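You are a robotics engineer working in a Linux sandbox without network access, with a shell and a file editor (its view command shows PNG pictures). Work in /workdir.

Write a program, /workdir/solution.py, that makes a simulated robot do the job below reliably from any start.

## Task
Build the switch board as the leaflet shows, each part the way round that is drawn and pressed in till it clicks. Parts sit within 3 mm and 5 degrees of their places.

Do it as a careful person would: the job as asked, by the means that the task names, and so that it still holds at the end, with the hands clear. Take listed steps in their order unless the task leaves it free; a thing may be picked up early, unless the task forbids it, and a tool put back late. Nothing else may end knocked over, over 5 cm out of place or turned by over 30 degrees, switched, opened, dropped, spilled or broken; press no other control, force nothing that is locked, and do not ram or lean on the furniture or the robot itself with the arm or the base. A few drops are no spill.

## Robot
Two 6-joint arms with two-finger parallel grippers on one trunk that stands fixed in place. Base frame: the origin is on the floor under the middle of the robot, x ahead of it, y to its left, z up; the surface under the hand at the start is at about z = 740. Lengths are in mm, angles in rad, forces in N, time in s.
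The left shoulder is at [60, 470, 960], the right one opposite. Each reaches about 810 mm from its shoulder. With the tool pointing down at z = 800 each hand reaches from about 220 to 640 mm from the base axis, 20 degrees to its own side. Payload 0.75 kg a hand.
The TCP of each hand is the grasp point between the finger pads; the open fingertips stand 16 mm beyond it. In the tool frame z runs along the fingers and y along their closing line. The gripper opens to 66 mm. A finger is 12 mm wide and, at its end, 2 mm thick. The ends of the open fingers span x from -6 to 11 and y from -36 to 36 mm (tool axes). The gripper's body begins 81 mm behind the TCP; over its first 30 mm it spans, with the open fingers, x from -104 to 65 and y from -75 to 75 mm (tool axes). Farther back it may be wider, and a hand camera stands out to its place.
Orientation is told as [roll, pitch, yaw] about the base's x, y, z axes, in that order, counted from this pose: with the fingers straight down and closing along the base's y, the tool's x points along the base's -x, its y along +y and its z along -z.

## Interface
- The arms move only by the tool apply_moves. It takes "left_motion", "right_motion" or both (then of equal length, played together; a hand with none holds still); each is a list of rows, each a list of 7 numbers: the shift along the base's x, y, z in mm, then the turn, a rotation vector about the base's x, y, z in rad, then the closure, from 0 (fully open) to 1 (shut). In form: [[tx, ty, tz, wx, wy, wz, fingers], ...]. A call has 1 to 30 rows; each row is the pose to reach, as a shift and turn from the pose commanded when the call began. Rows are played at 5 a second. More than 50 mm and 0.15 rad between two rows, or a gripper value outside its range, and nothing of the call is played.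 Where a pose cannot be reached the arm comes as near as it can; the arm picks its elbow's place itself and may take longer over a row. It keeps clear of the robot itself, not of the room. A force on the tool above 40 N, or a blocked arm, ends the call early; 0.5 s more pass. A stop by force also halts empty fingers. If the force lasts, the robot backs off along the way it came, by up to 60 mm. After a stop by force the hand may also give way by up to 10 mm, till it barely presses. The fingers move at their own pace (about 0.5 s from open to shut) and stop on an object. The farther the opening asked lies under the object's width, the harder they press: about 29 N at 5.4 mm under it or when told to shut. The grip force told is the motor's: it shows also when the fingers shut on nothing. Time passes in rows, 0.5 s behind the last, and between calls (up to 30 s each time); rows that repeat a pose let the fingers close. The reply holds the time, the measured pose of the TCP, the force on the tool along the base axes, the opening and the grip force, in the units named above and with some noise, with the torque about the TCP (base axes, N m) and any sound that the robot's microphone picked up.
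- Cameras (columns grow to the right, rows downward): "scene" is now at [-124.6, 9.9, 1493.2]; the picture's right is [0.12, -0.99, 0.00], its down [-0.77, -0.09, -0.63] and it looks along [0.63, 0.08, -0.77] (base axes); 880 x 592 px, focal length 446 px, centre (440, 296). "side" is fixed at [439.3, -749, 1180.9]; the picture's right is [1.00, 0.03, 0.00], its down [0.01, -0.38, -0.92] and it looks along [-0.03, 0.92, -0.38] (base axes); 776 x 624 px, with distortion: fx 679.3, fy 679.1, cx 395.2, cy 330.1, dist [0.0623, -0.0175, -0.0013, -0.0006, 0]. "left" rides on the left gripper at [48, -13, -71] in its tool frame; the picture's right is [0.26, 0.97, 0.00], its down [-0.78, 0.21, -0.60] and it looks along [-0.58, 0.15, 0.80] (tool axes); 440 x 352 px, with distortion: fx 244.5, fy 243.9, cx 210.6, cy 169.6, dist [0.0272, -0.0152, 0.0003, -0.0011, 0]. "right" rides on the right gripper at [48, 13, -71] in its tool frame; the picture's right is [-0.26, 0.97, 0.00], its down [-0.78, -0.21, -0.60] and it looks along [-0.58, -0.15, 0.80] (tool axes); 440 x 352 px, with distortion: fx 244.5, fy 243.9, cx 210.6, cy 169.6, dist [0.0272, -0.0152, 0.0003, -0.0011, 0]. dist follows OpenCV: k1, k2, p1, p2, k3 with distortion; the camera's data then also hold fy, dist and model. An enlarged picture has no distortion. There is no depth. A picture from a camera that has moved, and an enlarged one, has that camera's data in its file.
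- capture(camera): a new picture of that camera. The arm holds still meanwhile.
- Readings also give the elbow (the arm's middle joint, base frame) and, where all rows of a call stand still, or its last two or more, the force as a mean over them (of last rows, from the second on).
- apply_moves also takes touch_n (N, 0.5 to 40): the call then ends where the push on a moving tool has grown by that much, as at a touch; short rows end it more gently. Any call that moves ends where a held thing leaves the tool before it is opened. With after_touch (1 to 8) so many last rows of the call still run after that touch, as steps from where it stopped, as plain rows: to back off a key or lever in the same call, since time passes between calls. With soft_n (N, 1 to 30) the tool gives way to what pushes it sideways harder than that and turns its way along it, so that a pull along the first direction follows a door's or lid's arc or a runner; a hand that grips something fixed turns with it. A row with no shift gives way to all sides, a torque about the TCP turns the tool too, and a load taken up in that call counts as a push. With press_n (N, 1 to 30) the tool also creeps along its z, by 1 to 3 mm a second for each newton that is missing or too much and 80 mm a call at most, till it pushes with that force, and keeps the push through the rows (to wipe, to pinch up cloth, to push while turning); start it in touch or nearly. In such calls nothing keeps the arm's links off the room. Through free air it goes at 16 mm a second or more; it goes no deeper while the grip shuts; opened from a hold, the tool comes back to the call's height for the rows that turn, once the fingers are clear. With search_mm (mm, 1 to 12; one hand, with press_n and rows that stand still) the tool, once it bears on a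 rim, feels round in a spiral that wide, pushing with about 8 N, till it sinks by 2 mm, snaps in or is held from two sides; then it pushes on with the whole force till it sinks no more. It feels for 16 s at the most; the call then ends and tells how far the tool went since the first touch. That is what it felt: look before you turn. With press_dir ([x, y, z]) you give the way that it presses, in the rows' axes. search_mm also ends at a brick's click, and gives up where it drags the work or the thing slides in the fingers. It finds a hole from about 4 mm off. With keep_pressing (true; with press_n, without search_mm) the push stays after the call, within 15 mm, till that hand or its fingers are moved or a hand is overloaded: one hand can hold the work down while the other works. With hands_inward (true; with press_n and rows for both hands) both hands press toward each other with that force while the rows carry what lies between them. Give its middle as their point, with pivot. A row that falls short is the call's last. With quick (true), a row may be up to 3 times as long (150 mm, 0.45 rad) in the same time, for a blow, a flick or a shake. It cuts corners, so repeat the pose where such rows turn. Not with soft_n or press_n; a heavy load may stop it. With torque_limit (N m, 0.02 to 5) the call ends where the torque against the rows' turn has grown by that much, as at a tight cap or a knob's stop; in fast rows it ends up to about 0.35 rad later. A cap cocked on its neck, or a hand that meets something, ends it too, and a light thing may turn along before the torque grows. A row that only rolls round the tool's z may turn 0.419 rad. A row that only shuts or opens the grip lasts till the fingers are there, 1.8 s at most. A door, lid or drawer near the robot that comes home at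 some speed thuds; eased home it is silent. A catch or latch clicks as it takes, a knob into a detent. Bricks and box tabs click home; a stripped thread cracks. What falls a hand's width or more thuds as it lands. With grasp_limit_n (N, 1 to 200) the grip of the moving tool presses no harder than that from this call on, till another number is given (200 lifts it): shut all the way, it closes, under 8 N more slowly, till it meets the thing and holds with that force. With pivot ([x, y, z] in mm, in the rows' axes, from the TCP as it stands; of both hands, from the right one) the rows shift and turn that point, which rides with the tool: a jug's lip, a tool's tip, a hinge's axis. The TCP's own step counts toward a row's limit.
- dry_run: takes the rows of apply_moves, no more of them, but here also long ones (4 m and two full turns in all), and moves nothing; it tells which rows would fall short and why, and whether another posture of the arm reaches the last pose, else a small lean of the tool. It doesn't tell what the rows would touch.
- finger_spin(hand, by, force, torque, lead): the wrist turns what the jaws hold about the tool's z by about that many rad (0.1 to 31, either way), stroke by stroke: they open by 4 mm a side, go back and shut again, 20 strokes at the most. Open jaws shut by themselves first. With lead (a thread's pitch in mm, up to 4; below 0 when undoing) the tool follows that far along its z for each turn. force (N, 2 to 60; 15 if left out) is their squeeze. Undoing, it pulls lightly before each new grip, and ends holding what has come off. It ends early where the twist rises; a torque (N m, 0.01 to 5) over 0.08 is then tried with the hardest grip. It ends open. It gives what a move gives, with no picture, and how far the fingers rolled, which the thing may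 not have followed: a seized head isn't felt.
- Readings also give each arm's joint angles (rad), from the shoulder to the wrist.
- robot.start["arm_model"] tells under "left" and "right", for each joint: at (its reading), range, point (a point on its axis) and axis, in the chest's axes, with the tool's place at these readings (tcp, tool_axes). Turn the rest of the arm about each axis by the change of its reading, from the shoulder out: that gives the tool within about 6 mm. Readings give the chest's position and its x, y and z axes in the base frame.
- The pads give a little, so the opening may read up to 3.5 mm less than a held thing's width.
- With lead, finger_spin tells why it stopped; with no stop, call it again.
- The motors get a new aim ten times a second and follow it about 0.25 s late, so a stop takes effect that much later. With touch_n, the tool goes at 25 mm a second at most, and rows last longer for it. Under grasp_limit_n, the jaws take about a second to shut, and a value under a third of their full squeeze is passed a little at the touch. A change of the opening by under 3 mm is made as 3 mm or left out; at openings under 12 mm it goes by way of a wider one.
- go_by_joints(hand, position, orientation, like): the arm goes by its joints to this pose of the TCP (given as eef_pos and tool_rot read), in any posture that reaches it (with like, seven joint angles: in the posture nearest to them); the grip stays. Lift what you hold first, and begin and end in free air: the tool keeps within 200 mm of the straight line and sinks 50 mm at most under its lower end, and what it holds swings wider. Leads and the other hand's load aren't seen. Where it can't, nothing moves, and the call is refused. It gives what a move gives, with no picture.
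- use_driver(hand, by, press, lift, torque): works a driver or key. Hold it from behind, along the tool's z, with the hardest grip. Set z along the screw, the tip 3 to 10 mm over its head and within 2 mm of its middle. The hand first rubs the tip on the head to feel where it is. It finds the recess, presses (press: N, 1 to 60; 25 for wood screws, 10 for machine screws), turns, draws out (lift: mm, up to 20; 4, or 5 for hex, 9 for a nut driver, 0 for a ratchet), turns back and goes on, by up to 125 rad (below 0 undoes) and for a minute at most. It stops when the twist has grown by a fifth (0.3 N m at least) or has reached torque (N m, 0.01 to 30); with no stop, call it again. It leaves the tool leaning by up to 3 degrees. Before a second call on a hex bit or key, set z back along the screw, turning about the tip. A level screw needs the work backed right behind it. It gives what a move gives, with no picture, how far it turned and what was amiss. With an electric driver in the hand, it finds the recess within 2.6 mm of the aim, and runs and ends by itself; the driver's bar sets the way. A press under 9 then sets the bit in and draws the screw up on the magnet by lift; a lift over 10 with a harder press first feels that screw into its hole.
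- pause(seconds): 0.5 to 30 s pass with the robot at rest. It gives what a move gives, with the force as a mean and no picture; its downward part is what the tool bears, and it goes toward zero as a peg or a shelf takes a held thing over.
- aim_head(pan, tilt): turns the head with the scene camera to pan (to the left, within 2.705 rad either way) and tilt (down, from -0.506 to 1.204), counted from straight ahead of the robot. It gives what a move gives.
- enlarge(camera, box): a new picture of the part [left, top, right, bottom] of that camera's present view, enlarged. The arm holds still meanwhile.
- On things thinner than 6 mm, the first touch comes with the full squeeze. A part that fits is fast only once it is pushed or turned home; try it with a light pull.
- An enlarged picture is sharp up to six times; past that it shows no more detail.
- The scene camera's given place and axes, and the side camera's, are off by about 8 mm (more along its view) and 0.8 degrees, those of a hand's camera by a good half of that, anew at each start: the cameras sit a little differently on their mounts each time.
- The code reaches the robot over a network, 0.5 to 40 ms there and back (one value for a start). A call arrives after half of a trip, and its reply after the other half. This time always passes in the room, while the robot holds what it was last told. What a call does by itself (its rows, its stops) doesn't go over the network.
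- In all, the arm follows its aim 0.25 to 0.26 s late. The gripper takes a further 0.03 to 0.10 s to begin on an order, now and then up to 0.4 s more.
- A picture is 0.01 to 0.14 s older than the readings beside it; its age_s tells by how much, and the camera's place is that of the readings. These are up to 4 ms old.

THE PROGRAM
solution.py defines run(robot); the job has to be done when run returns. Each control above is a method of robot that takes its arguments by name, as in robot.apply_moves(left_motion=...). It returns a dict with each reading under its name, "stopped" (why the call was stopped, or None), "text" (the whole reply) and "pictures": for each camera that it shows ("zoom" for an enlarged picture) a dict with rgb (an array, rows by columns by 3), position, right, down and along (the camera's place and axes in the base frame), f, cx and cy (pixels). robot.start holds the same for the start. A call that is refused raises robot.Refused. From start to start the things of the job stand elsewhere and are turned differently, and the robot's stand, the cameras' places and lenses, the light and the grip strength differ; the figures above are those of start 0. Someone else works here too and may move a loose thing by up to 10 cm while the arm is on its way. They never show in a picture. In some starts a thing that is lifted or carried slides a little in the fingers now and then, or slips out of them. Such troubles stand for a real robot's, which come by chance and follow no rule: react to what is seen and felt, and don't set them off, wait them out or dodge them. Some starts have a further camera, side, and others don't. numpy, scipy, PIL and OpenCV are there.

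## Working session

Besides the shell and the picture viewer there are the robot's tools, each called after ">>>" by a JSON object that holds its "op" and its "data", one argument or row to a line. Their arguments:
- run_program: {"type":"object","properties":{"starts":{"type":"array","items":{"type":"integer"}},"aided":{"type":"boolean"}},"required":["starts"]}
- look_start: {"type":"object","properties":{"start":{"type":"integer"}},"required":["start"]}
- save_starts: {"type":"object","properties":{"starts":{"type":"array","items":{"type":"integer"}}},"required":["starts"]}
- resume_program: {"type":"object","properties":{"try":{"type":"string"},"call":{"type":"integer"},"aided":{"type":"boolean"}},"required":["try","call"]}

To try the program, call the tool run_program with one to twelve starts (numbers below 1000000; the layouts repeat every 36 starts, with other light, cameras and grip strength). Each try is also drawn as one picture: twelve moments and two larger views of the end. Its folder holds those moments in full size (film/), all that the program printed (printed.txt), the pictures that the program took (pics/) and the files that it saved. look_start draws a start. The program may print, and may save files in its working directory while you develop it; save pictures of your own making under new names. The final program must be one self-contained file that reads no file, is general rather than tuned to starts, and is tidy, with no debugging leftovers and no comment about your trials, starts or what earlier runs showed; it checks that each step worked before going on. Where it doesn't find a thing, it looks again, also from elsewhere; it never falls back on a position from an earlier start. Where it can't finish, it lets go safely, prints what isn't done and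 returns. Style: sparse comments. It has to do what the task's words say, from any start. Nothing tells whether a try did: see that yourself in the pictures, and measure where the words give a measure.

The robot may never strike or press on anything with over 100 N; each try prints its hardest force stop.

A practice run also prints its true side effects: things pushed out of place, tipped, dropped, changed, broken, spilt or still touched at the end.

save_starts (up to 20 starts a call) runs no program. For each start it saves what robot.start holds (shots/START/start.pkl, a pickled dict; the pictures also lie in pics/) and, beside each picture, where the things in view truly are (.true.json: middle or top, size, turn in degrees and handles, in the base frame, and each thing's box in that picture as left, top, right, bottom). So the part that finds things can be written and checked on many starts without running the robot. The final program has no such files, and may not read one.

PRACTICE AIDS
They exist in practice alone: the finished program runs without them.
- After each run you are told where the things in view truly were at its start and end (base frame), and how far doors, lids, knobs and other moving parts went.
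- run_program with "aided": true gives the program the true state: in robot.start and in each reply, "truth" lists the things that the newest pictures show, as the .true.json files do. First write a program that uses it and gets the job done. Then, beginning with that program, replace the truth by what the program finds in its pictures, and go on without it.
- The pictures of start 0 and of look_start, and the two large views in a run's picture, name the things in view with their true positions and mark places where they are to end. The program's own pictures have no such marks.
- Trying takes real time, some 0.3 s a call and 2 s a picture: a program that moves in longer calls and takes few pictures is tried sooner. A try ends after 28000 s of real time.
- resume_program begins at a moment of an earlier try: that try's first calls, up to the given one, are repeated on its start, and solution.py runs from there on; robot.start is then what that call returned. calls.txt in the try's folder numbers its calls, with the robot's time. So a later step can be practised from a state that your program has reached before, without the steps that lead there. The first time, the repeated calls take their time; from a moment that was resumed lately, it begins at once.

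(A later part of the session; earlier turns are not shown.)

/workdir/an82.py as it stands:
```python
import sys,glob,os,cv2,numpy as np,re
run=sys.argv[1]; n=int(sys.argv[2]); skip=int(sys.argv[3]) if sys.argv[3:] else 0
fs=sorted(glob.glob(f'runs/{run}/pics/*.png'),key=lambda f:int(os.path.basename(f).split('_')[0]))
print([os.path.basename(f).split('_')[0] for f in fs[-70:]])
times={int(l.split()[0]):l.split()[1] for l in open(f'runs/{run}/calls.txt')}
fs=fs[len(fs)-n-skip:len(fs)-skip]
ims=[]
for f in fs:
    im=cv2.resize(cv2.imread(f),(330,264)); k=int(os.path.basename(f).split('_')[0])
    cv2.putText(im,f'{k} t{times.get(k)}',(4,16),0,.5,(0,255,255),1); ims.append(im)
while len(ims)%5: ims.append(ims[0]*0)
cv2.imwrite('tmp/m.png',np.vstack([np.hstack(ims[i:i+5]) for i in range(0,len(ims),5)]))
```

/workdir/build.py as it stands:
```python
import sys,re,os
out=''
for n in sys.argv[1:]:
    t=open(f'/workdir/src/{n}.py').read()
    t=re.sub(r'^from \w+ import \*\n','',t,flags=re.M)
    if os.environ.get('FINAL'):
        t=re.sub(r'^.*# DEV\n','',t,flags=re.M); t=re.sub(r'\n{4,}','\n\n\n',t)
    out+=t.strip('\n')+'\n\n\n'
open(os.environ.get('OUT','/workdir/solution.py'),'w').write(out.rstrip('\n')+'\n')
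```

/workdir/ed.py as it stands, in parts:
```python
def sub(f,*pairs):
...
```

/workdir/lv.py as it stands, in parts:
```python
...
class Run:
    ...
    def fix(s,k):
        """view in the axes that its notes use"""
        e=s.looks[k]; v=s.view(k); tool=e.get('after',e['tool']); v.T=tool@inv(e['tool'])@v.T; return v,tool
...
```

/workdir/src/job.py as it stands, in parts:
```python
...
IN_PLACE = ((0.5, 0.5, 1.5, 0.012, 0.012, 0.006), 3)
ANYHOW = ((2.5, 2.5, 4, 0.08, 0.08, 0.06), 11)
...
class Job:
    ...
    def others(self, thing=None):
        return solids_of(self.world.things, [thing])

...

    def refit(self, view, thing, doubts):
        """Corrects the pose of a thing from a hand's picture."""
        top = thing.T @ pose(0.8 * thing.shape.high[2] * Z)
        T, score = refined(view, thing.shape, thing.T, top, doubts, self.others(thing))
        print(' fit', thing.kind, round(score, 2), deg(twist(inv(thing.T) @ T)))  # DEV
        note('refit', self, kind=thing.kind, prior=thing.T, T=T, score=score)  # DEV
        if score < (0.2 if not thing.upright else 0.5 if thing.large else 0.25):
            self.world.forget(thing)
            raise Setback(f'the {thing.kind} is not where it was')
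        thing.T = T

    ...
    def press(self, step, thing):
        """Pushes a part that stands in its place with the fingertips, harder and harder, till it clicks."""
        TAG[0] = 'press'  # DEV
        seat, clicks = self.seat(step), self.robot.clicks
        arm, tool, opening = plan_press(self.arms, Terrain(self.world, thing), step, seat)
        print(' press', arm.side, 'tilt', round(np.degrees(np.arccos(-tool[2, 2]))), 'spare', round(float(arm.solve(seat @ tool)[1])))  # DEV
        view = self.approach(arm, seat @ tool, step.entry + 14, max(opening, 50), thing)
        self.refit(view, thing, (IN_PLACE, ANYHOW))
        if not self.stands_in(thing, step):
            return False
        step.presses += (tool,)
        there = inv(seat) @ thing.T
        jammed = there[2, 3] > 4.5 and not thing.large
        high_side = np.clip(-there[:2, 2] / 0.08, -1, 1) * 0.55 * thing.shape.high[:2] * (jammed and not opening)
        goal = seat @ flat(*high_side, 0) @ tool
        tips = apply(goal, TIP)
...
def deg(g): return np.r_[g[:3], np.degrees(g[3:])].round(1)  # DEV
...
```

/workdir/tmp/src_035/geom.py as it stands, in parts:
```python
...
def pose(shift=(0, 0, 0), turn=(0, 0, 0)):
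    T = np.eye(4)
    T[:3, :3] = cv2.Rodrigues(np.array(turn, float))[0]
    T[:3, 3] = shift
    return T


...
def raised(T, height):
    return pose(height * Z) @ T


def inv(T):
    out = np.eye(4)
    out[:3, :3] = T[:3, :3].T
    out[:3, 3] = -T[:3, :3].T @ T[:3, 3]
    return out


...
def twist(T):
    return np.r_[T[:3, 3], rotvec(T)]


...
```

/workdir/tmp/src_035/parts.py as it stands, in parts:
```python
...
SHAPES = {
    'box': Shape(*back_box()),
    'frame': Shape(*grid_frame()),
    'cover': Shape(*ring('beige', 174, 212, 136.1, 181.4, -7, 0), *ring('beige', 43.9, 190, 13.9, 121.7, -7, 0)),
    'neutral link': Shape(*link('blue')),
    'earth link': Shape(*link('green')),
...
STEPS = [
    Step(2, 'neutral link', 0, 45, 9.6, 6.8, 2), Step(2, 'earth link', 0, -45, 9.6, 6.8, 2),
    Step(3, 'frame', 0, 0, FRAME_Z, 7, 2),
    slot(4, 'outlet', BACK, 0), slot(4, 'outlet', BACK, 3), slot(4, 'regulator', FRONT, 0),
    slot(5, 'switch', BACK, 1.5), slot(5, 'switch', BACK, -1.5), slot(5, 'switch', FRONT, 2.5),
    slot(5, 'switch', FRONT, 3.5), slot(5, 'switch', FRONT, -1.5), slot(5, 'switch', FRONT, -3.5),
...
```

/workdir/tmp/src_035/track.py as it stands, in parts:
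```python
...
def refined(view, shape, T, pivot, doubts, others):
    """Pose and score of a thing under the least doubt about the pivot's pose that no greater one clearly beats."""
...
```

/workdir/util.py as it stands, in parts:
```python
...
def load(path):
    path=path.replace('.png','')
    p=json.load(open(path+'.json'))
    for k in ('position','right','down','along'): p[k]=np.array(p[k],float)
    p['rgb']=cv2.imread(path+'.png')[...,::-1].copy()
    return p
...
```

>>> {"op": "resume_program", "data": {
  "try": "028_start71",
  "call": 968
}}

```text
start 71: the program ran to its end; ended at 1755 s after 208 calls; force stops 0; side effects: none; picture: runs/039_start71/film.png
truly, at the start (base frame, mm): neutral link middle [395.0, -42.0, 751.0], turned 60.0 degrees; earth link middle [362.0, 255.0, 751.0], turned -165.0 degrees; grid frame middle [582.0, 292.0, 758.0], turned -92.0 degrees; three-pin outlet middle [454.0, 199.0, 754.0], turned -90.0 degrees; three-pin outlet middle [373.0, -276.0, 754.0], turned -119.0 degrees; fan regulator middle [438.0, 399.0, 759.0], turned -152.0 degrees; light switch middle [373.0, 480.0, 756.0], turned -90.0 degrees; light switch middle [433.0, -126.0, 756.0], turned 145.0 degrees; light switch middle [337.0, 327.0, 756.0], turned -9.0 degrees; light switch middle [560.0, 133.0, 756.0], turned 27.0 degrees; light switch middle [372.0, -215.0, 756.0], turned -92.0 degrees; light switch middle [421.0, -375.0, 756.0], turned -27.0 degrees; fuse base middle [349.0, 62.0, 754.0], turned 101.0 degrees; neon indicator middle [420.0, 24.0, 754.0], turned -66.0 degrees; bell push middle [360.0, -126.0, 756.0], turned 43.0 degrees; aerial outlet middle [419.0, 94.0, 757.0], turned 147.0 degrees
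truly, at the end (base frame, mm): grid frame middle [555.0, -10.0, 797.0], turned -90.0 degrees; three-pin outlet middle [600.0, 58.0, 793.0], turned -90.0 degrees; three-pin outlet middle [600.0, -10.0, 793.0], turned -89.0 degrees; fan regulator middle [510.0, -10.0, 798.0], turned 90.0 degrees; light switch middle [510.0, 69.0, 795.0], turned 90.0 degrees; light switch middle [511.0, -89.0, 795.0], turned 90.0 degrees; light switch middle [600.0, 24.0, 795.0], turned -90.0 degrees; light switch middle [510.0, 46.0, 795.0], turned 90.0 degrees; light switch middle [600.0, -43.0, 795.0], turned 90.0 degrees; light switch middle [510.0, -44.0, 795.0], turned 90.0 degrees; fuse base middle [600.0, -66.0, 793.0], turned 90.0 degrees; neon indicator middle [601.0, -88.0, 793.0], turned -90.0 degrees; bell push middle [510.0, 24.0, 795.0], turned 90.0 degrees; aerial outlet middle [510.0, -66.0, 795.0], turned 90.0 degrees; regulator knob middle [510.0, -10.0, 815.0], turned 93.0 degrees; fuse carrier middle [600.0, -66.0, 810.0], turned -89.0 degrees
sh 4.5 [ 0.7 -0.7  6.1]
   sink [ 0.5 -0.5 -inf]
   sink [ 0.2 -0.6 -inf]
   sink [ 0.  -0.6 -inf]
   sink [-0.2 -0.5 -inf]
  push 0 [-0.2 -0.1  4. ]
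  held 0.61 [-0.  -0.1  0.2  0.6 -0.1  0.3] open 14.1
  there (1.4, 0) [-1.4 -0.4 12.  -0.  -0.6  0.3] low 9.8 False
  board 0.43 317 [ 1.1  1.5 -0.1 -0.1  0.1 -0. ]
   sink [-0.2 -0.7 17.5]
   sink [ 0.1 -0.7 16.7]
   sink [ 0.2 -0.3 13.1]
   sink [ 0.8 -0.6 10.8]
   sink [-0.4  0.8  5.9]
   sink [-0.5  0.2  2.7]
   sink [-0.1  0.2  2.2]
   sink [-0.2 -0.1  1.6]
   sink [ 0.1 -0.3  1.4]
   sink [ 0.3 -0.4  1.4]
  push 2.5 [ 1.1 -0.6  3.4]
  push 4.5 [ 1.8 -0.8  3.4]
  push 0 [ 1.9 -1.1  3.4]
  held 0.69 [-0.6  0.1  0.2 -0.1 -0.4  0.8] open 14.1
  there (-2.6, 0) [ 2.8 -0.5 12.  -1.3 -0.9 -0.2] low 9.5 False
  board 0.58 168 [ 1.5  1.1 -0.1  0.2  0.1  0.2]
   sink [ 2.  -0.6 13.4]
   sink [ 1.  -0.3 10.3]
   sink [ 0.  -0.5  9.1]
   sink [-0.3 -0.4  6.9]
   sink [-0.2 -0.6  5.1]
   sink [-0.8 -0.1  2.1]
   sink [ 0.2 -0.5  1.3]
   sink [ 0.7 -0.4  0.7]
   sink [ 0.9 -0.4  0.7]
   sink [ 0.8 -0.4  0.7]
  push 2.5 [ 2.1 -0.6  3.8]
  push 4.5 [ 2.4 -0.5  2. ]
   sink [ 2.5 -0.5 -inf]
   sink [ 2.5 -0.4 -inf]
  push 0 [4.1 0.4 2. ]
  held 0.74 [ 0.7 -0.2 -2.1 -0.5 -4.3 -0.1] open 14.1
  there (2.6, 0) [ 0.8  0.4 17.7 -2.7  2.3  1.1] low 9.2 False
  board 0.55 195 [1.6 1.6 0.6 0.2 0.3 0.2]
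   sink [-0.1  0.5 12. ]
   sink [ 0.2 -0.3  9.8]
   sink [ 0.2 -0.   6.6]
   sink [ 0.4 -0.4  5.9]
   sink [ 0.3 -0.5  4.8]
   sink [ 0.7 -0.8  4.4]
   sink [ 0.5 -1.1  4.1]
   sink [ 0.3 -0.8  3.6]
   sink [ 0.2 -0.7  2.5]
   sink [ 0.2 -0.8  2.4]
   sink [ 0.2 -0.8  2.4]
  push 2.5 [ 0.2 -0.8  1.9]
  push 4.5 [-0.3 -0.5  1.2]
  push 0 [-0.6 -0.6  1. ]
  held 0.75 [ 0.4 -0.1 -0.9 -0.5 -2.7 -1. ] open 14.1
  there (0, 1.3) [-0.9 -1.9 17.2 -1.6  1.1 -0.1] low 12.0 False
  board 0.61 183 [1.2 1.8 0.7 0.2 0.3 0.1]
   sink [ 0.2 -0.8 11.8]
   sink [-0.2 -0.9 10.3]
   sink [-0.7 -1.1  7.9]
   sink [ 0.1 -0.5  5.7]
   sink [-0.1 -0.8  5.2]
   sink [ 0.2 -1.   4.9]
   sink [ 1.2 -1.4  5.2]
  push 2.5 [ 1.2 -1.5  3.6]
  push 4.5 [ 1.2 -1.5  3.6]
  push 0 [ 1.4 -1.4  3.6]
  held 0.69 [-0.9  0.1  0.9  0.2 -0.4  0.7] open 14.1
  there (0, -1.3) [ 1.  -0.1 13.9 -0.5 -0.6 -0.1] low 13.2 False
  let go 10.0
 press left tilt 40 spare 40
locate left 0.18 178 12 [ 2.7 -0.7 -0.8] [0.2 0.7 0.1]
locate left 0.27 312 56 [  2.5   0.2 -19.8] [0.7 2.2 0.8]
 fit cover 0.58 [-0.9 -5.8 -9.5 -1.1 -2.8 -1.5]
unclicked 0
Not done, still to be fitted: cover
```

```bash
cd /workdir; grep -v "sink\|push" runs/039_start71/printed.txt | sed -n 11,60p | cut -c1-160; python3 an82.py 039_start71 25 >/dev/null; python3 - <<'E'
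import cv2
m=cv2.imread('/workdir/tmp/m.png')
cv2.imwrite('/workdir/tmp/m.png',m[:528])
E
```

```text
locate right 0.55 724 16 [-1.9 -1.9 -0.5] [-0.5 -0.2 -0.1]
CARRY cover right cost 1.43 w 19 tilt -30 tip 0 [-78. -15.  -1.] spare 150,67 FINAL t 1538.5
locate right 0.91 331 20 [ 2.1 -0.2  1. ] [ 0.7 -0.6  0.5]
 fit cover 0.91 [-0.1  0.1 -0.  -0.1  0.2 -0. ]
 at grip [-2.5 -0.3 -0.5 -0.1  0.2 -0. ]
 opening 17.9 of 19
locate right 0.51 228 11 [ 0.3  0.3 -0.3] [-0.2 -0.1 -0.4]
  held 0.71 [-1.6  0.   0.4  0.3 -0.1  0.1] open 17.9
  board 0.52 269 [-0.2 -0.1  0.1 -0.1 -0.2 -0. ]
inject [ 0.1 -0.2  3.8]
  let go 10
 press right tilt 40 spare 53
locate right 0.39 200 12 [ 0.3 -0.4 -0.1] [0.2 0.3 0.1]
 fit cover 0.29 [ 4.4 -4.4  4.2  6.3  0.3  5.4]
CARRY cover left cost 1.15 w 15 tilt -44 tip 0 [45. 98. -0.] spare 34,54 FINAL t 1579.2
 lies [556.7  -2.1 808.9   6.3   0.3   5.4]
locate left 0.39 159 18 [0.1 5.6 1. ] [-0.  -0.2 -0.4]
 fit cover 0.78 [-4.3  9.1  2.8 -2.1  0.1 -5.2]
CARRY cover left cost 1.07 w 15 tilt -40 tip 0 [45. 98. -0.] spare 40,45 FINAL t 1596.8
 lies [551.6   6.2 812.7   4.2   0.6   0.2]
locate left 0.5 175 11 [-0.5 -6.6  0.6] [-0.  -0.3 -0.2]
 fit cover 0.77 [ 0.2 -3.4  1.6 -0.4  0.9 -0.4]
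 at grip [ 0.7 -0.   1.9  0.8  0.5 -0.3]
 opening 14.1 of 15.3
locate left 0.46 357 11 [ 0.1 -3.3  1. ] [ 0.4  0.4 -0.2]
  held 0.64 [-0.4 -0.3  0.9 -0.2 -0.2 -0.1] open 14.1
  board 0.48 198 [ 1.  -0.  -1.5 -0.7  0.1 -0. ]
  held 0.72 [-1.1 -0.   3.  -0.7 -0.9 -0.4] open 14.1
  there (0, 0) [ 2.  -0.8 14.1 -0.4 -0.1  0.3] low 11.6 False
  board 0.55 240 [ 0.4  0.7 -0.2 -0.2  0.2  0.1]
  held 0.71 [-0.5 -0.2  0.9 -1.  -3.2 -0.2] open 14.1
  there (0, 0) [-1.6  0.1 16.8 -1.7  0.5 -1.5] low 9.7 False
  board 0.56 266 [1.1 0.9 0.2 0.3 0.2 0.2]
  held 0.74 [-1.1  0.1  2.4 -0.1 -3.8 -0.5] open 14.1
  there (-1.4, 0) [ 2.3 -0.5 12.9 -1.4  1.4 -0.5] low 11.9 False
  board 0.61 174 [1.5 1.2 0.1 0.2 0.1 0.1]
  held 0.61 [-0.  -0.1  0.2  0.6 -0.1  0.3] open 14.1
  there (1.4, 0) [-1.4 -0.4 12.  -0.  -0.6  0.3] low 9.8 False
  board 0.43 317 [ 1.1  1.5 -0.1 -0.1  0.1 -0. ]
  held 0.69 [-0.6  0.1  0.2 -0.1 -0.4  0.8] open 14.1
  there (-2.6, 0) [ 2.8 -0.5 12.  -1.3 -0.9 -0.2] low 9.5 False
  board 0.58 168 [ 1.5  1.1 -0.1  0.2  0.1  0.2]
  held 0.74 [ 0.7 -0.2 -2.1 -0.5 -4.3 -0.1] open 14.1
  there (2.6, 0) [ 0.8  0.4 17.7 -2.7  2.3  1.1] low 9.2 False
  board 0.55 195 [1.6 1.6 0.6 0.2 0.3 0.2]
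  held 0.75 [ 0.4 -0.1 -0.9 -0.5 -2.7 -1. ] open 14.1
  there (0, 1.3) [-0.9 -1.9 17.2 -1.6  1.1 -0.1] low 12.0 False
  board 0.61 183 [1.2 1.8 0.7 0.2 0.3 0.1]
  held 0.69 [-0.9  0.1  0.9  0.2 -0.4  0.7] open 14.1
  there (0, -1.3) [ 1.  -0.1 13.9 -0.5 -0.6 -0.1] low 13.2 False
```

View /workdir/tmp/m.png

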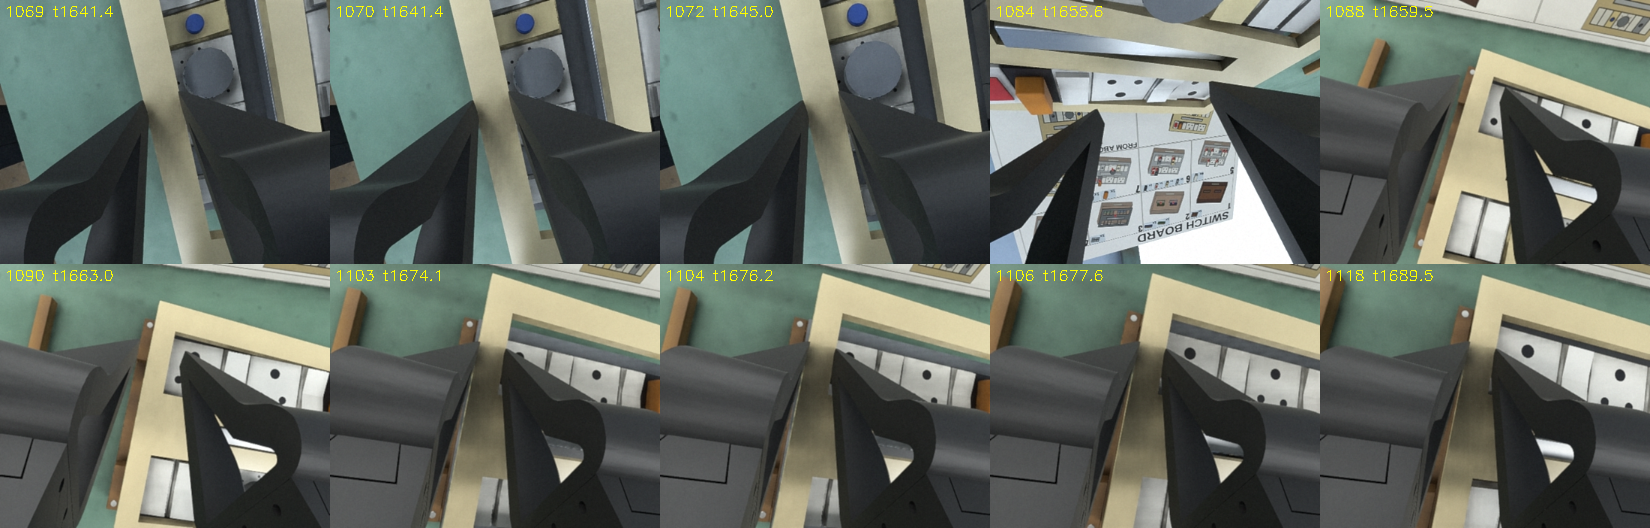

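```bash
cd /workdir && export OMP_NUM_THREADS=1 OPENBLAS_NUM_THREADS=1 && cat lv.py | cut -c1-200 | head -40
```

```text
from bundle import *
from job import *
import glob,time
np.set_printoptions(precision=1)
class Run:
    def __init__(s,name):
        s.L=pickle.load(open(f'runs/{name}/log.pkl','rb')); files=sorted(glob.glob(f'runs/{name}/pics/*_zoom.png'),key=lambda f:int(f.split('/')[-1].split('_')[0]))
        s.looks=[e for e in s.L if 'pic' in e]
        if len(files)!=len(s.looks): print('pics',len(files),'looks',len(s.looks))
        for k,(e,f) in enumerate(zip(s.looks,files)): e['file']=f
        for k,e in enumerate(s.looks): e['k']=k
        for e in s.L:
            if 'pic' in e: last=e; e['notes']={}
            elif 'note' in e: last['notes'][e['note']]=e
    def view(s,k):
        e=s.looks[k]; p=e['pic']
        v=View(dict(p,rgb=cv2.imdecode(p['rgb'],1)) if isinstance(p,dict) else load(e['file']))
        if 'T' in e: v.T=e['T']; mask(v,fingers(e['tool'],e['opening']),2)
        return v
    def fix(s,k):
        """view in the axes that its notes use"""
        e=s.looks[k]; v=s.view(k); tool=e.get('after',e['tool']); v.T=tool@inv(e['tool'])@v.T; return v,tool
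    def overlay(s,k,scale=2,crop=None):
        e=s.looks[k]; v,tool=s.fix(k); n=e['notes']; F=fingers(tool,e['opening']); im=None; held=[]
        for key in ('held','refit'):
            if key in n: held=[(SHAPES[n[key]['kind']],n[key]['T'])]; world=[(SHAPES[a],T) for a,T,f in n[key]['things'] if T is not n[key]['prior']]; im=draw(v,held,F+world,scale)
        if 'board' in n: b=n['board']; im=draw(v,placed(b['T']@inv(b['prior']),[(SHAPES[a],T) for a,T,f in b['things'] if f]),F+held,scale,(0,255,255),im)
        if im is None: im=cv2.resize(v.rgb.astype(np.uint8),None,fx=scale,fy=scale)
        im=cv2.resize(im,(int(440*scale),int(352*scale))); cv2.putText(im,str(k),(5,25),0,.8,(255,255,0),2); return im
    def find(s,kind,note='board'): return [e['k'] for e in s.looks if note in e['notes'] and any(n.get('kind')==kind for n in e['notes'].values())]
```

```bash
cd /workdir && export OMP_NUM_THREADS=1 OPENBLAS_NUM_THREADS=1 && cat > an84.py <<'E'
from lv import *
import sys
HUNG=[pose(7.5*Z,s*0.073*X) for s in (-1,1)]+[pose(12*Z)]
for name in sys.argv[1:]:
    L=pickle.load(open(f'runs/{name}/log.pkl','rb'))
    files=sorted(glob.glob(f'runs/{name}/pics/*_zoom.png'),key=lambda f:int(f.split('/')[-1].split('_')[0]))
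    import json
    files=[f for f in files if json.load(open(f[:-4]+'.json')).get('position',[0,0,0])[2]<1300]
    R=Run.__new__(Run); R.L=L; R.looks=[e for e in L if 'pic' in e]
    for e,f in zip(R.looks,files): e['file']=f
    last={'notes':{}}
    for e in L:
        if 'pic' in e: last=e; e['notes']={}
        elif 'note' in e: last['notes'].setdefault(e['note'],e)
    for k,e in enumerate(R.looks):
        n=e['notes'].get('refit')
        if n and n['kind']=='cover' and e['tag']=='press' and 'file' in e:
            v,tool=R.fix(k); v.rgb*=np.clip(200/np.percentile(v.rgb[::4,::4],98),1,1.7)
            seat=n['things'][0][1]@STEPS[-1].place; others=[(SHAPES[a],T) for a,T,f in n['things'] if a!='cover']
            fits=[refined(v,SHAPES['cover'],T,T,(IN_PLACE,ANYHOW),others) for T in [n['prior']]+[seat@H for H in HUNG]]
            b=max(fits,key=lambda f:f[1])
            print(name,k,'was',round(n['score'],2),deg(twist(inv(seat)@n['T'])),'now',[round(float(f[1]),2) for f in fits],deg(twist(inv(seat)@b[0])))
E
python3 an84.py 036_start71 037_start71 038_start71 039_start71 034_start83 034_start87 034_start89 034_start92 034_start93 034_start94 034_start84 030_start75 2>&1 | cut -c1-200
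```

```text
036_start71 20 was 0.61 [-5.7  3.8 -2.6 -0.6 -0.9  0.1] now [0.06, 0.03, 0.1, 0.06] [ 0.7 -0.3 11.1  3.   0.1  0.1]
039_start71 20 was 0.29 [ 4.4 -4.4  6.2  6.3  0.3  5.4] now [0.04, 0.03, 0.05, 0.03] [ 0.2 -0.8 10.9  5.9 -0.1 -0.5]
034_start87 145 was 0.81 [ 0.1  1.2  7.5 -4.   0.1 -0.7] now [0.74, 0.62, 0.69, 0.44] [ 0.3 -0.7  2.8 -0.7 -0.6  0.3]
```

```bash
cd /workdir && export OMP_NUM_THREADS=1 OPENBLAS_NUM_THREADS=1 && sed -i 's/zip(R.looks,files)/zip(R.looks[::-1],files[::-1])/' an84.py && python3 an84.py 036_start71 037_start71 038_start71 039_start71 034_start83 034_start87 034_start89 034_start92 034_start93 034_start94 034_start84 030_start75 2>&1 | cut -c1-200
```

```text
036_start71 20 was 0.61 [-5.7  3.8 -2.6 -0.6 -0.9  0.1] now [0.01, 0.01, 0.03, 0.02] [-0.2  0.1  8.2  3.8 -0.9  0.2]
036_start71 38 was 0.75 [ 0.3  0.   1.8 -0.  -0.1  0.4] now [0.75, 0.75, 0.27, 0.75] [ 0.1 -0.   2.   0.1 -0.   0.6]
037_start71 20 was 0.26 [-0.6  0.3 -2.2 -0.1  1.3  0.4] now [0.26, 0.78, 0.78, 0.76] [ 0.5  4.  13.3 -0.6  2.  -0.5]
037_start71 21 was 0.41 [ 0.1  0.9  8.6  0.1  0.7 -0. ] now [0.41, 0.63, 0.63, 0.63] [ 0.2 -0.5  1.3  0.2 -0.  -0.3]
038_start71 20 was 0.68 [ 0.1  3.   7.2 -4.2  0.   0.2] now [0.68, 0.66, 0.11, 0.68] [ 0.4  4.2  6.9 -4.3 -0.1  0. ]
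038_start71 21 was 0.65 [-0.2  0.1  1.3 -0.1 -0.1  0.5] now [0.65, 0.64, 0.66, 0.66] [-0.2 -0.5  1.2  0.2 -0.1  0.5]
039_start71 20 was 0.29 [ 4.4 -4.4  6.2  6.3  0.3  5.4] now [0.29, 0.12, 0.69, 0.7] [ 0.6 -2.6  7.3  4.2  0.1 -0.3]
039_start71 41 was 0.58 [-0.9 -5.8 -7.5 -1.1 -2.8 -1.5] now [0.58, 0.72, 0.72, 0.72] [ 3.7  0.3 12.2 -0.   1.5  0.2]
034_start83 137 was 0.53 [ -0.9  -0.7  11.   -1.6  -0.4 179.9] now [0.53, 0.56, 0.55, 0.55] [-1.4  1.  11.8 -0.  -0.7 -0.3]
034_start83 143 was 0.74 [ 0.  -0.6  1.5 -0.1 -0.   0. ] now [0.74, 0.75, 0.75, 0.75] [ 0.  -0.6  1.5 -0.  -0.   0.1]
034_start87 145 was 0.81 [ 0.1  1.2  7.5 -4.   0.1 -0.7] now [0.18, 0.08, 0.18, 0.17] [-3.2 -0.2  3.2  0.6  0.9  1.6]
034_start87 146 was 0.74 [-0.1  2.4  7.4 -4.3  0.1 -0.6] now [0.02, 0.02, 0.03, 0.03] [-0.2 -0.2 12.4 -0.5  0.4 -0. ]
034_start87 147 was 0.79 [ 0.6  1.9  7.4 -4.2  0.  -0.2] now [0.09, 0.08, 0.06, 0.07] [-1.3  2.8  4.3 -2.9  0.7 -0.7]
034_start87 161 was 0.78 [  -0.2    0.7    1.4    0.1   -0.3 -179.8] now [0.78, 0.57, 0.78, 0.46] [-0.2  1.1  1.3 -0.4 -0.1  0.2]
034_start89 159 was 0.7 [ 0.4 -6.1  7.3  4.3  0.  -0.7] now [0.7, 0.7, 0.62, 0.7] [ 0.4 -6.1  7.3  4.3  0.  -0.7]
034_start89 165 was 0.67 [ 0.3 -0.3  1.3 -0.2  0.1 -0.2] now [0.67, 0.67, 0.61, 0.67] [ 0.2 -0.4  1.3 -0.2  0.2 -0.2]
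034_start92 181 was 0.75 [ 0.2 -0.4  1.4  0.1 -0.1 -0.1] now [0.75, 0.74, 0.45, 0.73] [ 0.2 -0.4  1.4  0.1 -0.1 -0.1]
034_start93 157 was 0.64 [ 0.2  0.5  1.4 -0.2  0.2  0.2] now [0.64, 0.49, 0.64, 0.42] [ 0.2  0.5  1.5 -0.2  0.2  0.2]
034_start94 150 was 0.69 [-0.2  0.1  1.5  0.1  0.   0.1] now [0.69, 0.67, 0.66, 0.46] [-0.2  0.1  1.5  0.1  0.   0.1]
034_start84 167 was 0.75 [-0.   0.5  1.5 -0.   0.1 -0.2] now [0.75, 0.75, 0.75, 0.19] [-0.   0.5  1.5 -0.   0.1 -0.2]
030_start75 188 was 0.67 [-0.3 -1.8  6.8  3.8 -0.2 -0.3] now [0.67, 0.69, 0.67, 0.69] [-0.7 -3.2  7.3  4.1  0.1 -0.1]
030_start75 189 was 0.78 [-1.2 -1.7  7.3  4.1  0.  -0.2] now [0.78, 0.78, 0.78, 0.74] [-1.2 -1.7  7.3  4.1  0.  -0.2]
```

```bash
cd /workdir && export OMP_NUM_THREADS=1 OPENBLAS_NUM_THREADS=1 && python3 - <<'E'
from ed import sub
sub('job','def refit(self, view, thing, doubts):','def refit(self, view, thing, doubts, alternatives=()):',
'''        top = thing.T @ pose(0.8 * thing.shape.high[2] * Z)
        T, score = refined(view, thing.shape, thing.T, top, doubts, self.others(thing))
''','''        top, others = pose(0.8 * thing.shape.high[2] * Z), self.others(thing)
        fits = [refined(view, thing.shape, T, T @ top, doubts, others) for T in (thing.T, *alternatives)]
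        T, score = max(fits, key=lambda fit: fit[1] + 0.08 * (fit is fits[0]))
''','self.refit(view, thing, (IN_PLACE, ANYHOW))','self.refit(view, thing, (IN_PLACE, ANYHOW), [raised(seat, 2), raised(seat, step.entry)] if thing.large else [])')
E
python3 build.py geom track parts kin arm survey world plan job x12 && python3 -c "import solution"; grep -n "def refit" -A14 src/job.py | cut -c1-160
```

```text
124:    def refit(self, view, thing, doubts, alternatives=()):
125-        """Corrects the pose of a thing from a hand's picture."""
126-        top, others = pose(0.8 * thing.shape.high[2] * Z), self.others(thing)
127-        fits = [refined(view, thing.shape, T, T @ top, doubts, others) for T in (thing.T, *alternatives)]
128-        T, score = max(fits, key=lambda fit: fit[1] + 0.08 * (fit is fits[0]))
129-        print(' fit', thing.kind, round(score, 2), deg(twist(inv(thing.T) @ T)))  # DEV
130-        note('refit', self, kind=thing.kind, prior=thing.T, T=T, score=score)  # DEV
131-        if score < (0.2 if not thing.upright else 0.5 if thing.large else 0.25):
132-            self.world.forget(thing)
133-            raise Setback(f'the {thing.kind} is not where it was')
134-        thing.T = T
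135-
136-    def check_side_up(self, view, thing):
137-        """Tells whether a fallen part lies on the side that was thought, and corrects its pose."""
138-        shape, others = thing.shape, self.others(thing)
```

>>> {"op": "resume_program", "data": {
  "try": "028_start71",
  "call": 968
}}

```text
start 71: the program ran to its end; ended at 1626 s after 89 calls; force stops 0; side effects: none; picture: runs/040_start71/film.png
truly, at the start (base frame, mm): neutral link middle [395.0, -42.0, 751.0], turned 60.0 degrees; earth link middle [362.0, 255.0, 751.0], turned -165.0 degrees; grid frame middle [582.0, 292.0, 758.0], turned -92.0 degrees; three-pin outlet middle [454.0, 199.0, 754.0], turned -90.0 degrees; three-pin outlet middle [373.0, -276.0, 754.0], turned -119.0 degrees; fan regulator middle [438.0, 399.0, 759.0], turned -152.0 degrees; light switch middle [373.0, 480.0, 756.0], turned -90.0 degrees; light switch middle [433.0, -126.0, 756.0], turned 145.0 degrees; light switch middle [337.0, 327.0, 756.0], turned -9.0 degrees; light switch middle [560.0, 133.0, 756.0], turned 27.0 degrees; light switch middle [372.0, -215.0, 756.0], turned -92.0 degrees; light switch middle [421.0, -375.0, 756.0], turned -27.0 degrees; fuse base middle [349.0, 62.0, 754.0], turned 101.0 degrees; neon indicator middle [420.0, 24.0, 754.0], turned -66.0 degrees; bell push middle [360.0, -126.0, 756.0], turned 43.0 degrees; aerial outlet middle [419.0, 94.0, 757.0], turned 147.0 degrees
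truly, at the end (base frame, mm): grid frame middle [554.0, -10.0, 797.0], turned -90.0 degrees; three-pin outlet middle [599.0, 58.0, 793.0], turned -90.0 degrees; three-pin outlet middle [599.0, -9.0, 793.0], turned -89.0 degrees; fan regulator middle [509.0, -10.0, 798.0], turned 90.0 degrees; light switch middle [509.0, 69.0, 795.0], turned 90.0 degrees; light switch middle [510.0, -89.0, 795.0], turned 90.0 degrees; light switch middle [599.0, 24.0, 795.0], turned -89.0 degrees; light switch middle [509.0, 46.0, 795.0], turned 91.0 degrees; light switch middle [600.0, -43.0, 795.0], turned 90.0 degrees; light switch middle [510.0, -44.0, 795.0], turned 91.0 degrees; fuse base middle [600.0, -66.0, 793.0], turned 90.0 degrees; neon indicator middle [600.0, -88.0, 793.0], turned -90.0 degrees; bell push middle [509.0, 24.0, 795.0], turned 91.0 degrees; aerial outlet middle [510.0, -66.0, 795.0], turned 90.0 degrees; regulator knob middle [509.0, -10.0, 815.0], turned 93.0 degrees; fuse carrier middle [600.0, -66.0, 810.0], turned -89.0 degrees
STEP cover [0. 0.]
  found []
survey: missing [] box [552.   2.]
camera left 0.6
locate left 0.37 208 80 [-3.3 11.3  0.3] [ 0.7 -0.3  1.2]
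locate left 0.61 1483 29 [-2.   1.2 -3.8] [ 0.3 -0.4 -0.9]
locate left 0.42 432 16 [ 0.5 -1.  -2. ] [-0.9  0.6 -0.3]
camera right 0.59
locate right 0.63 938 80 [-2.3 12.5 -0.4] [0.3 1.1 0.6]
locate right 0.61 1204 18 [ 2.5 -0.5  0.4] [-0.2 -0.4 -0.3]
locate right 0.56 725 16 [-1.5 -1.7 -0.5] [-0.6 -0.1 -0.1]
CARRY cover right cost 1.43 w 19 tilt -30 tip 0 [-78. -15.  -1.] spare 150,67 FINAL t 1538.4
locate right 0.91 331 20 [ 1.7 -0.7  0.9] [ 0.7 -0.6  0.4]
 fit cover 0.91 [ 0.   0.1 -0.1 -0.1  0.2 -0. ]
 at grip [ 0.   0.  -0.4 -0.2  0.8  0.2]
 opening 17.9 of 19
locate right 0.48 228 11 [0.5 0.2 0.1] [-0.2 -0.  -0.4]
  held 0.7 [-1.6  0.   0.5  0.1 -0.2  0.3] open 17.9
  board 0.47 236 [-0.3  0.3 -0.1 -0.1  0.1  0.2]
inject [0.6 0.  3.9]
  let go 10
 press right tilt 40 spare 53
locate right 0.39 200 12 [-0.  -0.1  0.1] [0.2 0.3 0.2]
 fit cover 0.7 [ 0.9 -1.9  5.3  4.2  0.   0.1]
  drag 0 [-0.2  1.   0. ] [ 0.9  0.8  9.3  0.6 -0.  -0.5] [ 1.2 -1.   9.5]
  drag 0.5 [-0.2  1.   0. ] [ 0.8  1.   9.4  0.5 -0.1 -0.5] [-14.2 -19.   10.3]
  drag 1 [-0.2  1.   0. ] [ 0.7  1.2  9.7  0.4 -0.3 -0.7] [ -8.7 -15.7   9.7]
  drag 1.5 [-0.2  1.   0. ] [-4.3  4.   3.4 -0.4 -0.  -0.6] [ -8.6 -15.2   5.8]
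 press right tilt 55 spare 56
locate right 0.69 331 11 [ 0.4 -0.8 -0.2] [-0.2  0.1 -0.3]
 fit cover 0.66 [-0.2 -0.3 -0.6  0.  -0.1 -0.3]
  push 4 [-0.7 -0.3  0.7  0.   0.   0.2] [-12.1  -5.6  10.3]
  push 8 [-0.3  0.   0.6  0.   0.1  0.2] [-12.1  -8.9  13.4]
  push 12 [ 0.5  0.5  0.4 -0.1  0.2 -0.3] [-7.6 -6.3 17.4]
  push 15 [ 0.2  1.   0.4 -0.1 -0.  -0. ] [-5.  -4.  19.1]
    heard: snap
  push 18 [-0.   0.8 -0.9 -0.1  0.5 -0.3] [-6.5 -5.8 20.9]
unclicked 0
All parts have clicked in.
```

```bash
cd /workdir && export OMP_NUM_THREADS=1 OPENBLAS_NUM_THREADS=1 && FINAL=1 sh mk.sh && cp solution.py tmp/final_041.py && cp -r src tmp/src_041 && python3 -c "import solution" && awk 'length>120' solution.py; grep -n "LOG\|TAG\|CLOCK\|DEV\|OFFSET" solution.py; diff tmp/final_035.py solution.py
```

```text
832c832
<     def push(self, over, force):
---
>     def push(self, over, force, drag=0):
836c836,843
<         self.follow([self.solve_near(target, self.q)], force=-force * Z, free=False)
---
>         self.follow([self.solve_near(target, self.q)], force=drag - force * Z, free=False)
> 
>     def slide_in(self, goal, way):
>         """Drags what hangs on a rim under the fingertips to the side, till it drops to their goal."""
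>         for pull in (0, 0.5, 1, 1.5, 2, 3, 4):
>             miss = gap(self.tool, goal, TIP)
>             if miss[2] > 4.5 and norm(miss[:2]) < 7:
>                 self.push(pose(min(pull, 1.5) * way) @ self.tool, max(3, pull + 1), pull * way)
1720c1727
<     def refit(self, view, thing, doubts):
---
>     def refit(self, view, thing, doubts, alternatives=()):
1722,1723c1729,1731
<         top = thing.T @ pose(0.8 * thing.shape.high[2] * Z)
<         T, score = refined(view, thing.shape, thing.T, top, doubts, self.others(thing))
---
>         top, others = pose(0.8 * thing.shape.high[2] * Z), self.others(thing)
>         fits = [refined(view, thing.shape, T, T @ top, doubts, others) for T in (thing.T, *alternatives)]
>         T, score = max(fits, key=lambda fit: fit[1] + 0.08 * (fit is fits[0]))
1905c1913
<         self.refit(view, thing, (IN_PLACE, ANYHOW))
---
>         self.refit(view, thing, (IN_PLACE, ANYHOW), [raised(seat, 2), raised(seat, step.entry)] if thing.large else [])
1917a1926,1927
>             if thing.large:
>                 arm.slide_in(goal, seat[:3, :2] @ -unit(there[:2, 3] + 60 * there[:2, 2]))
```

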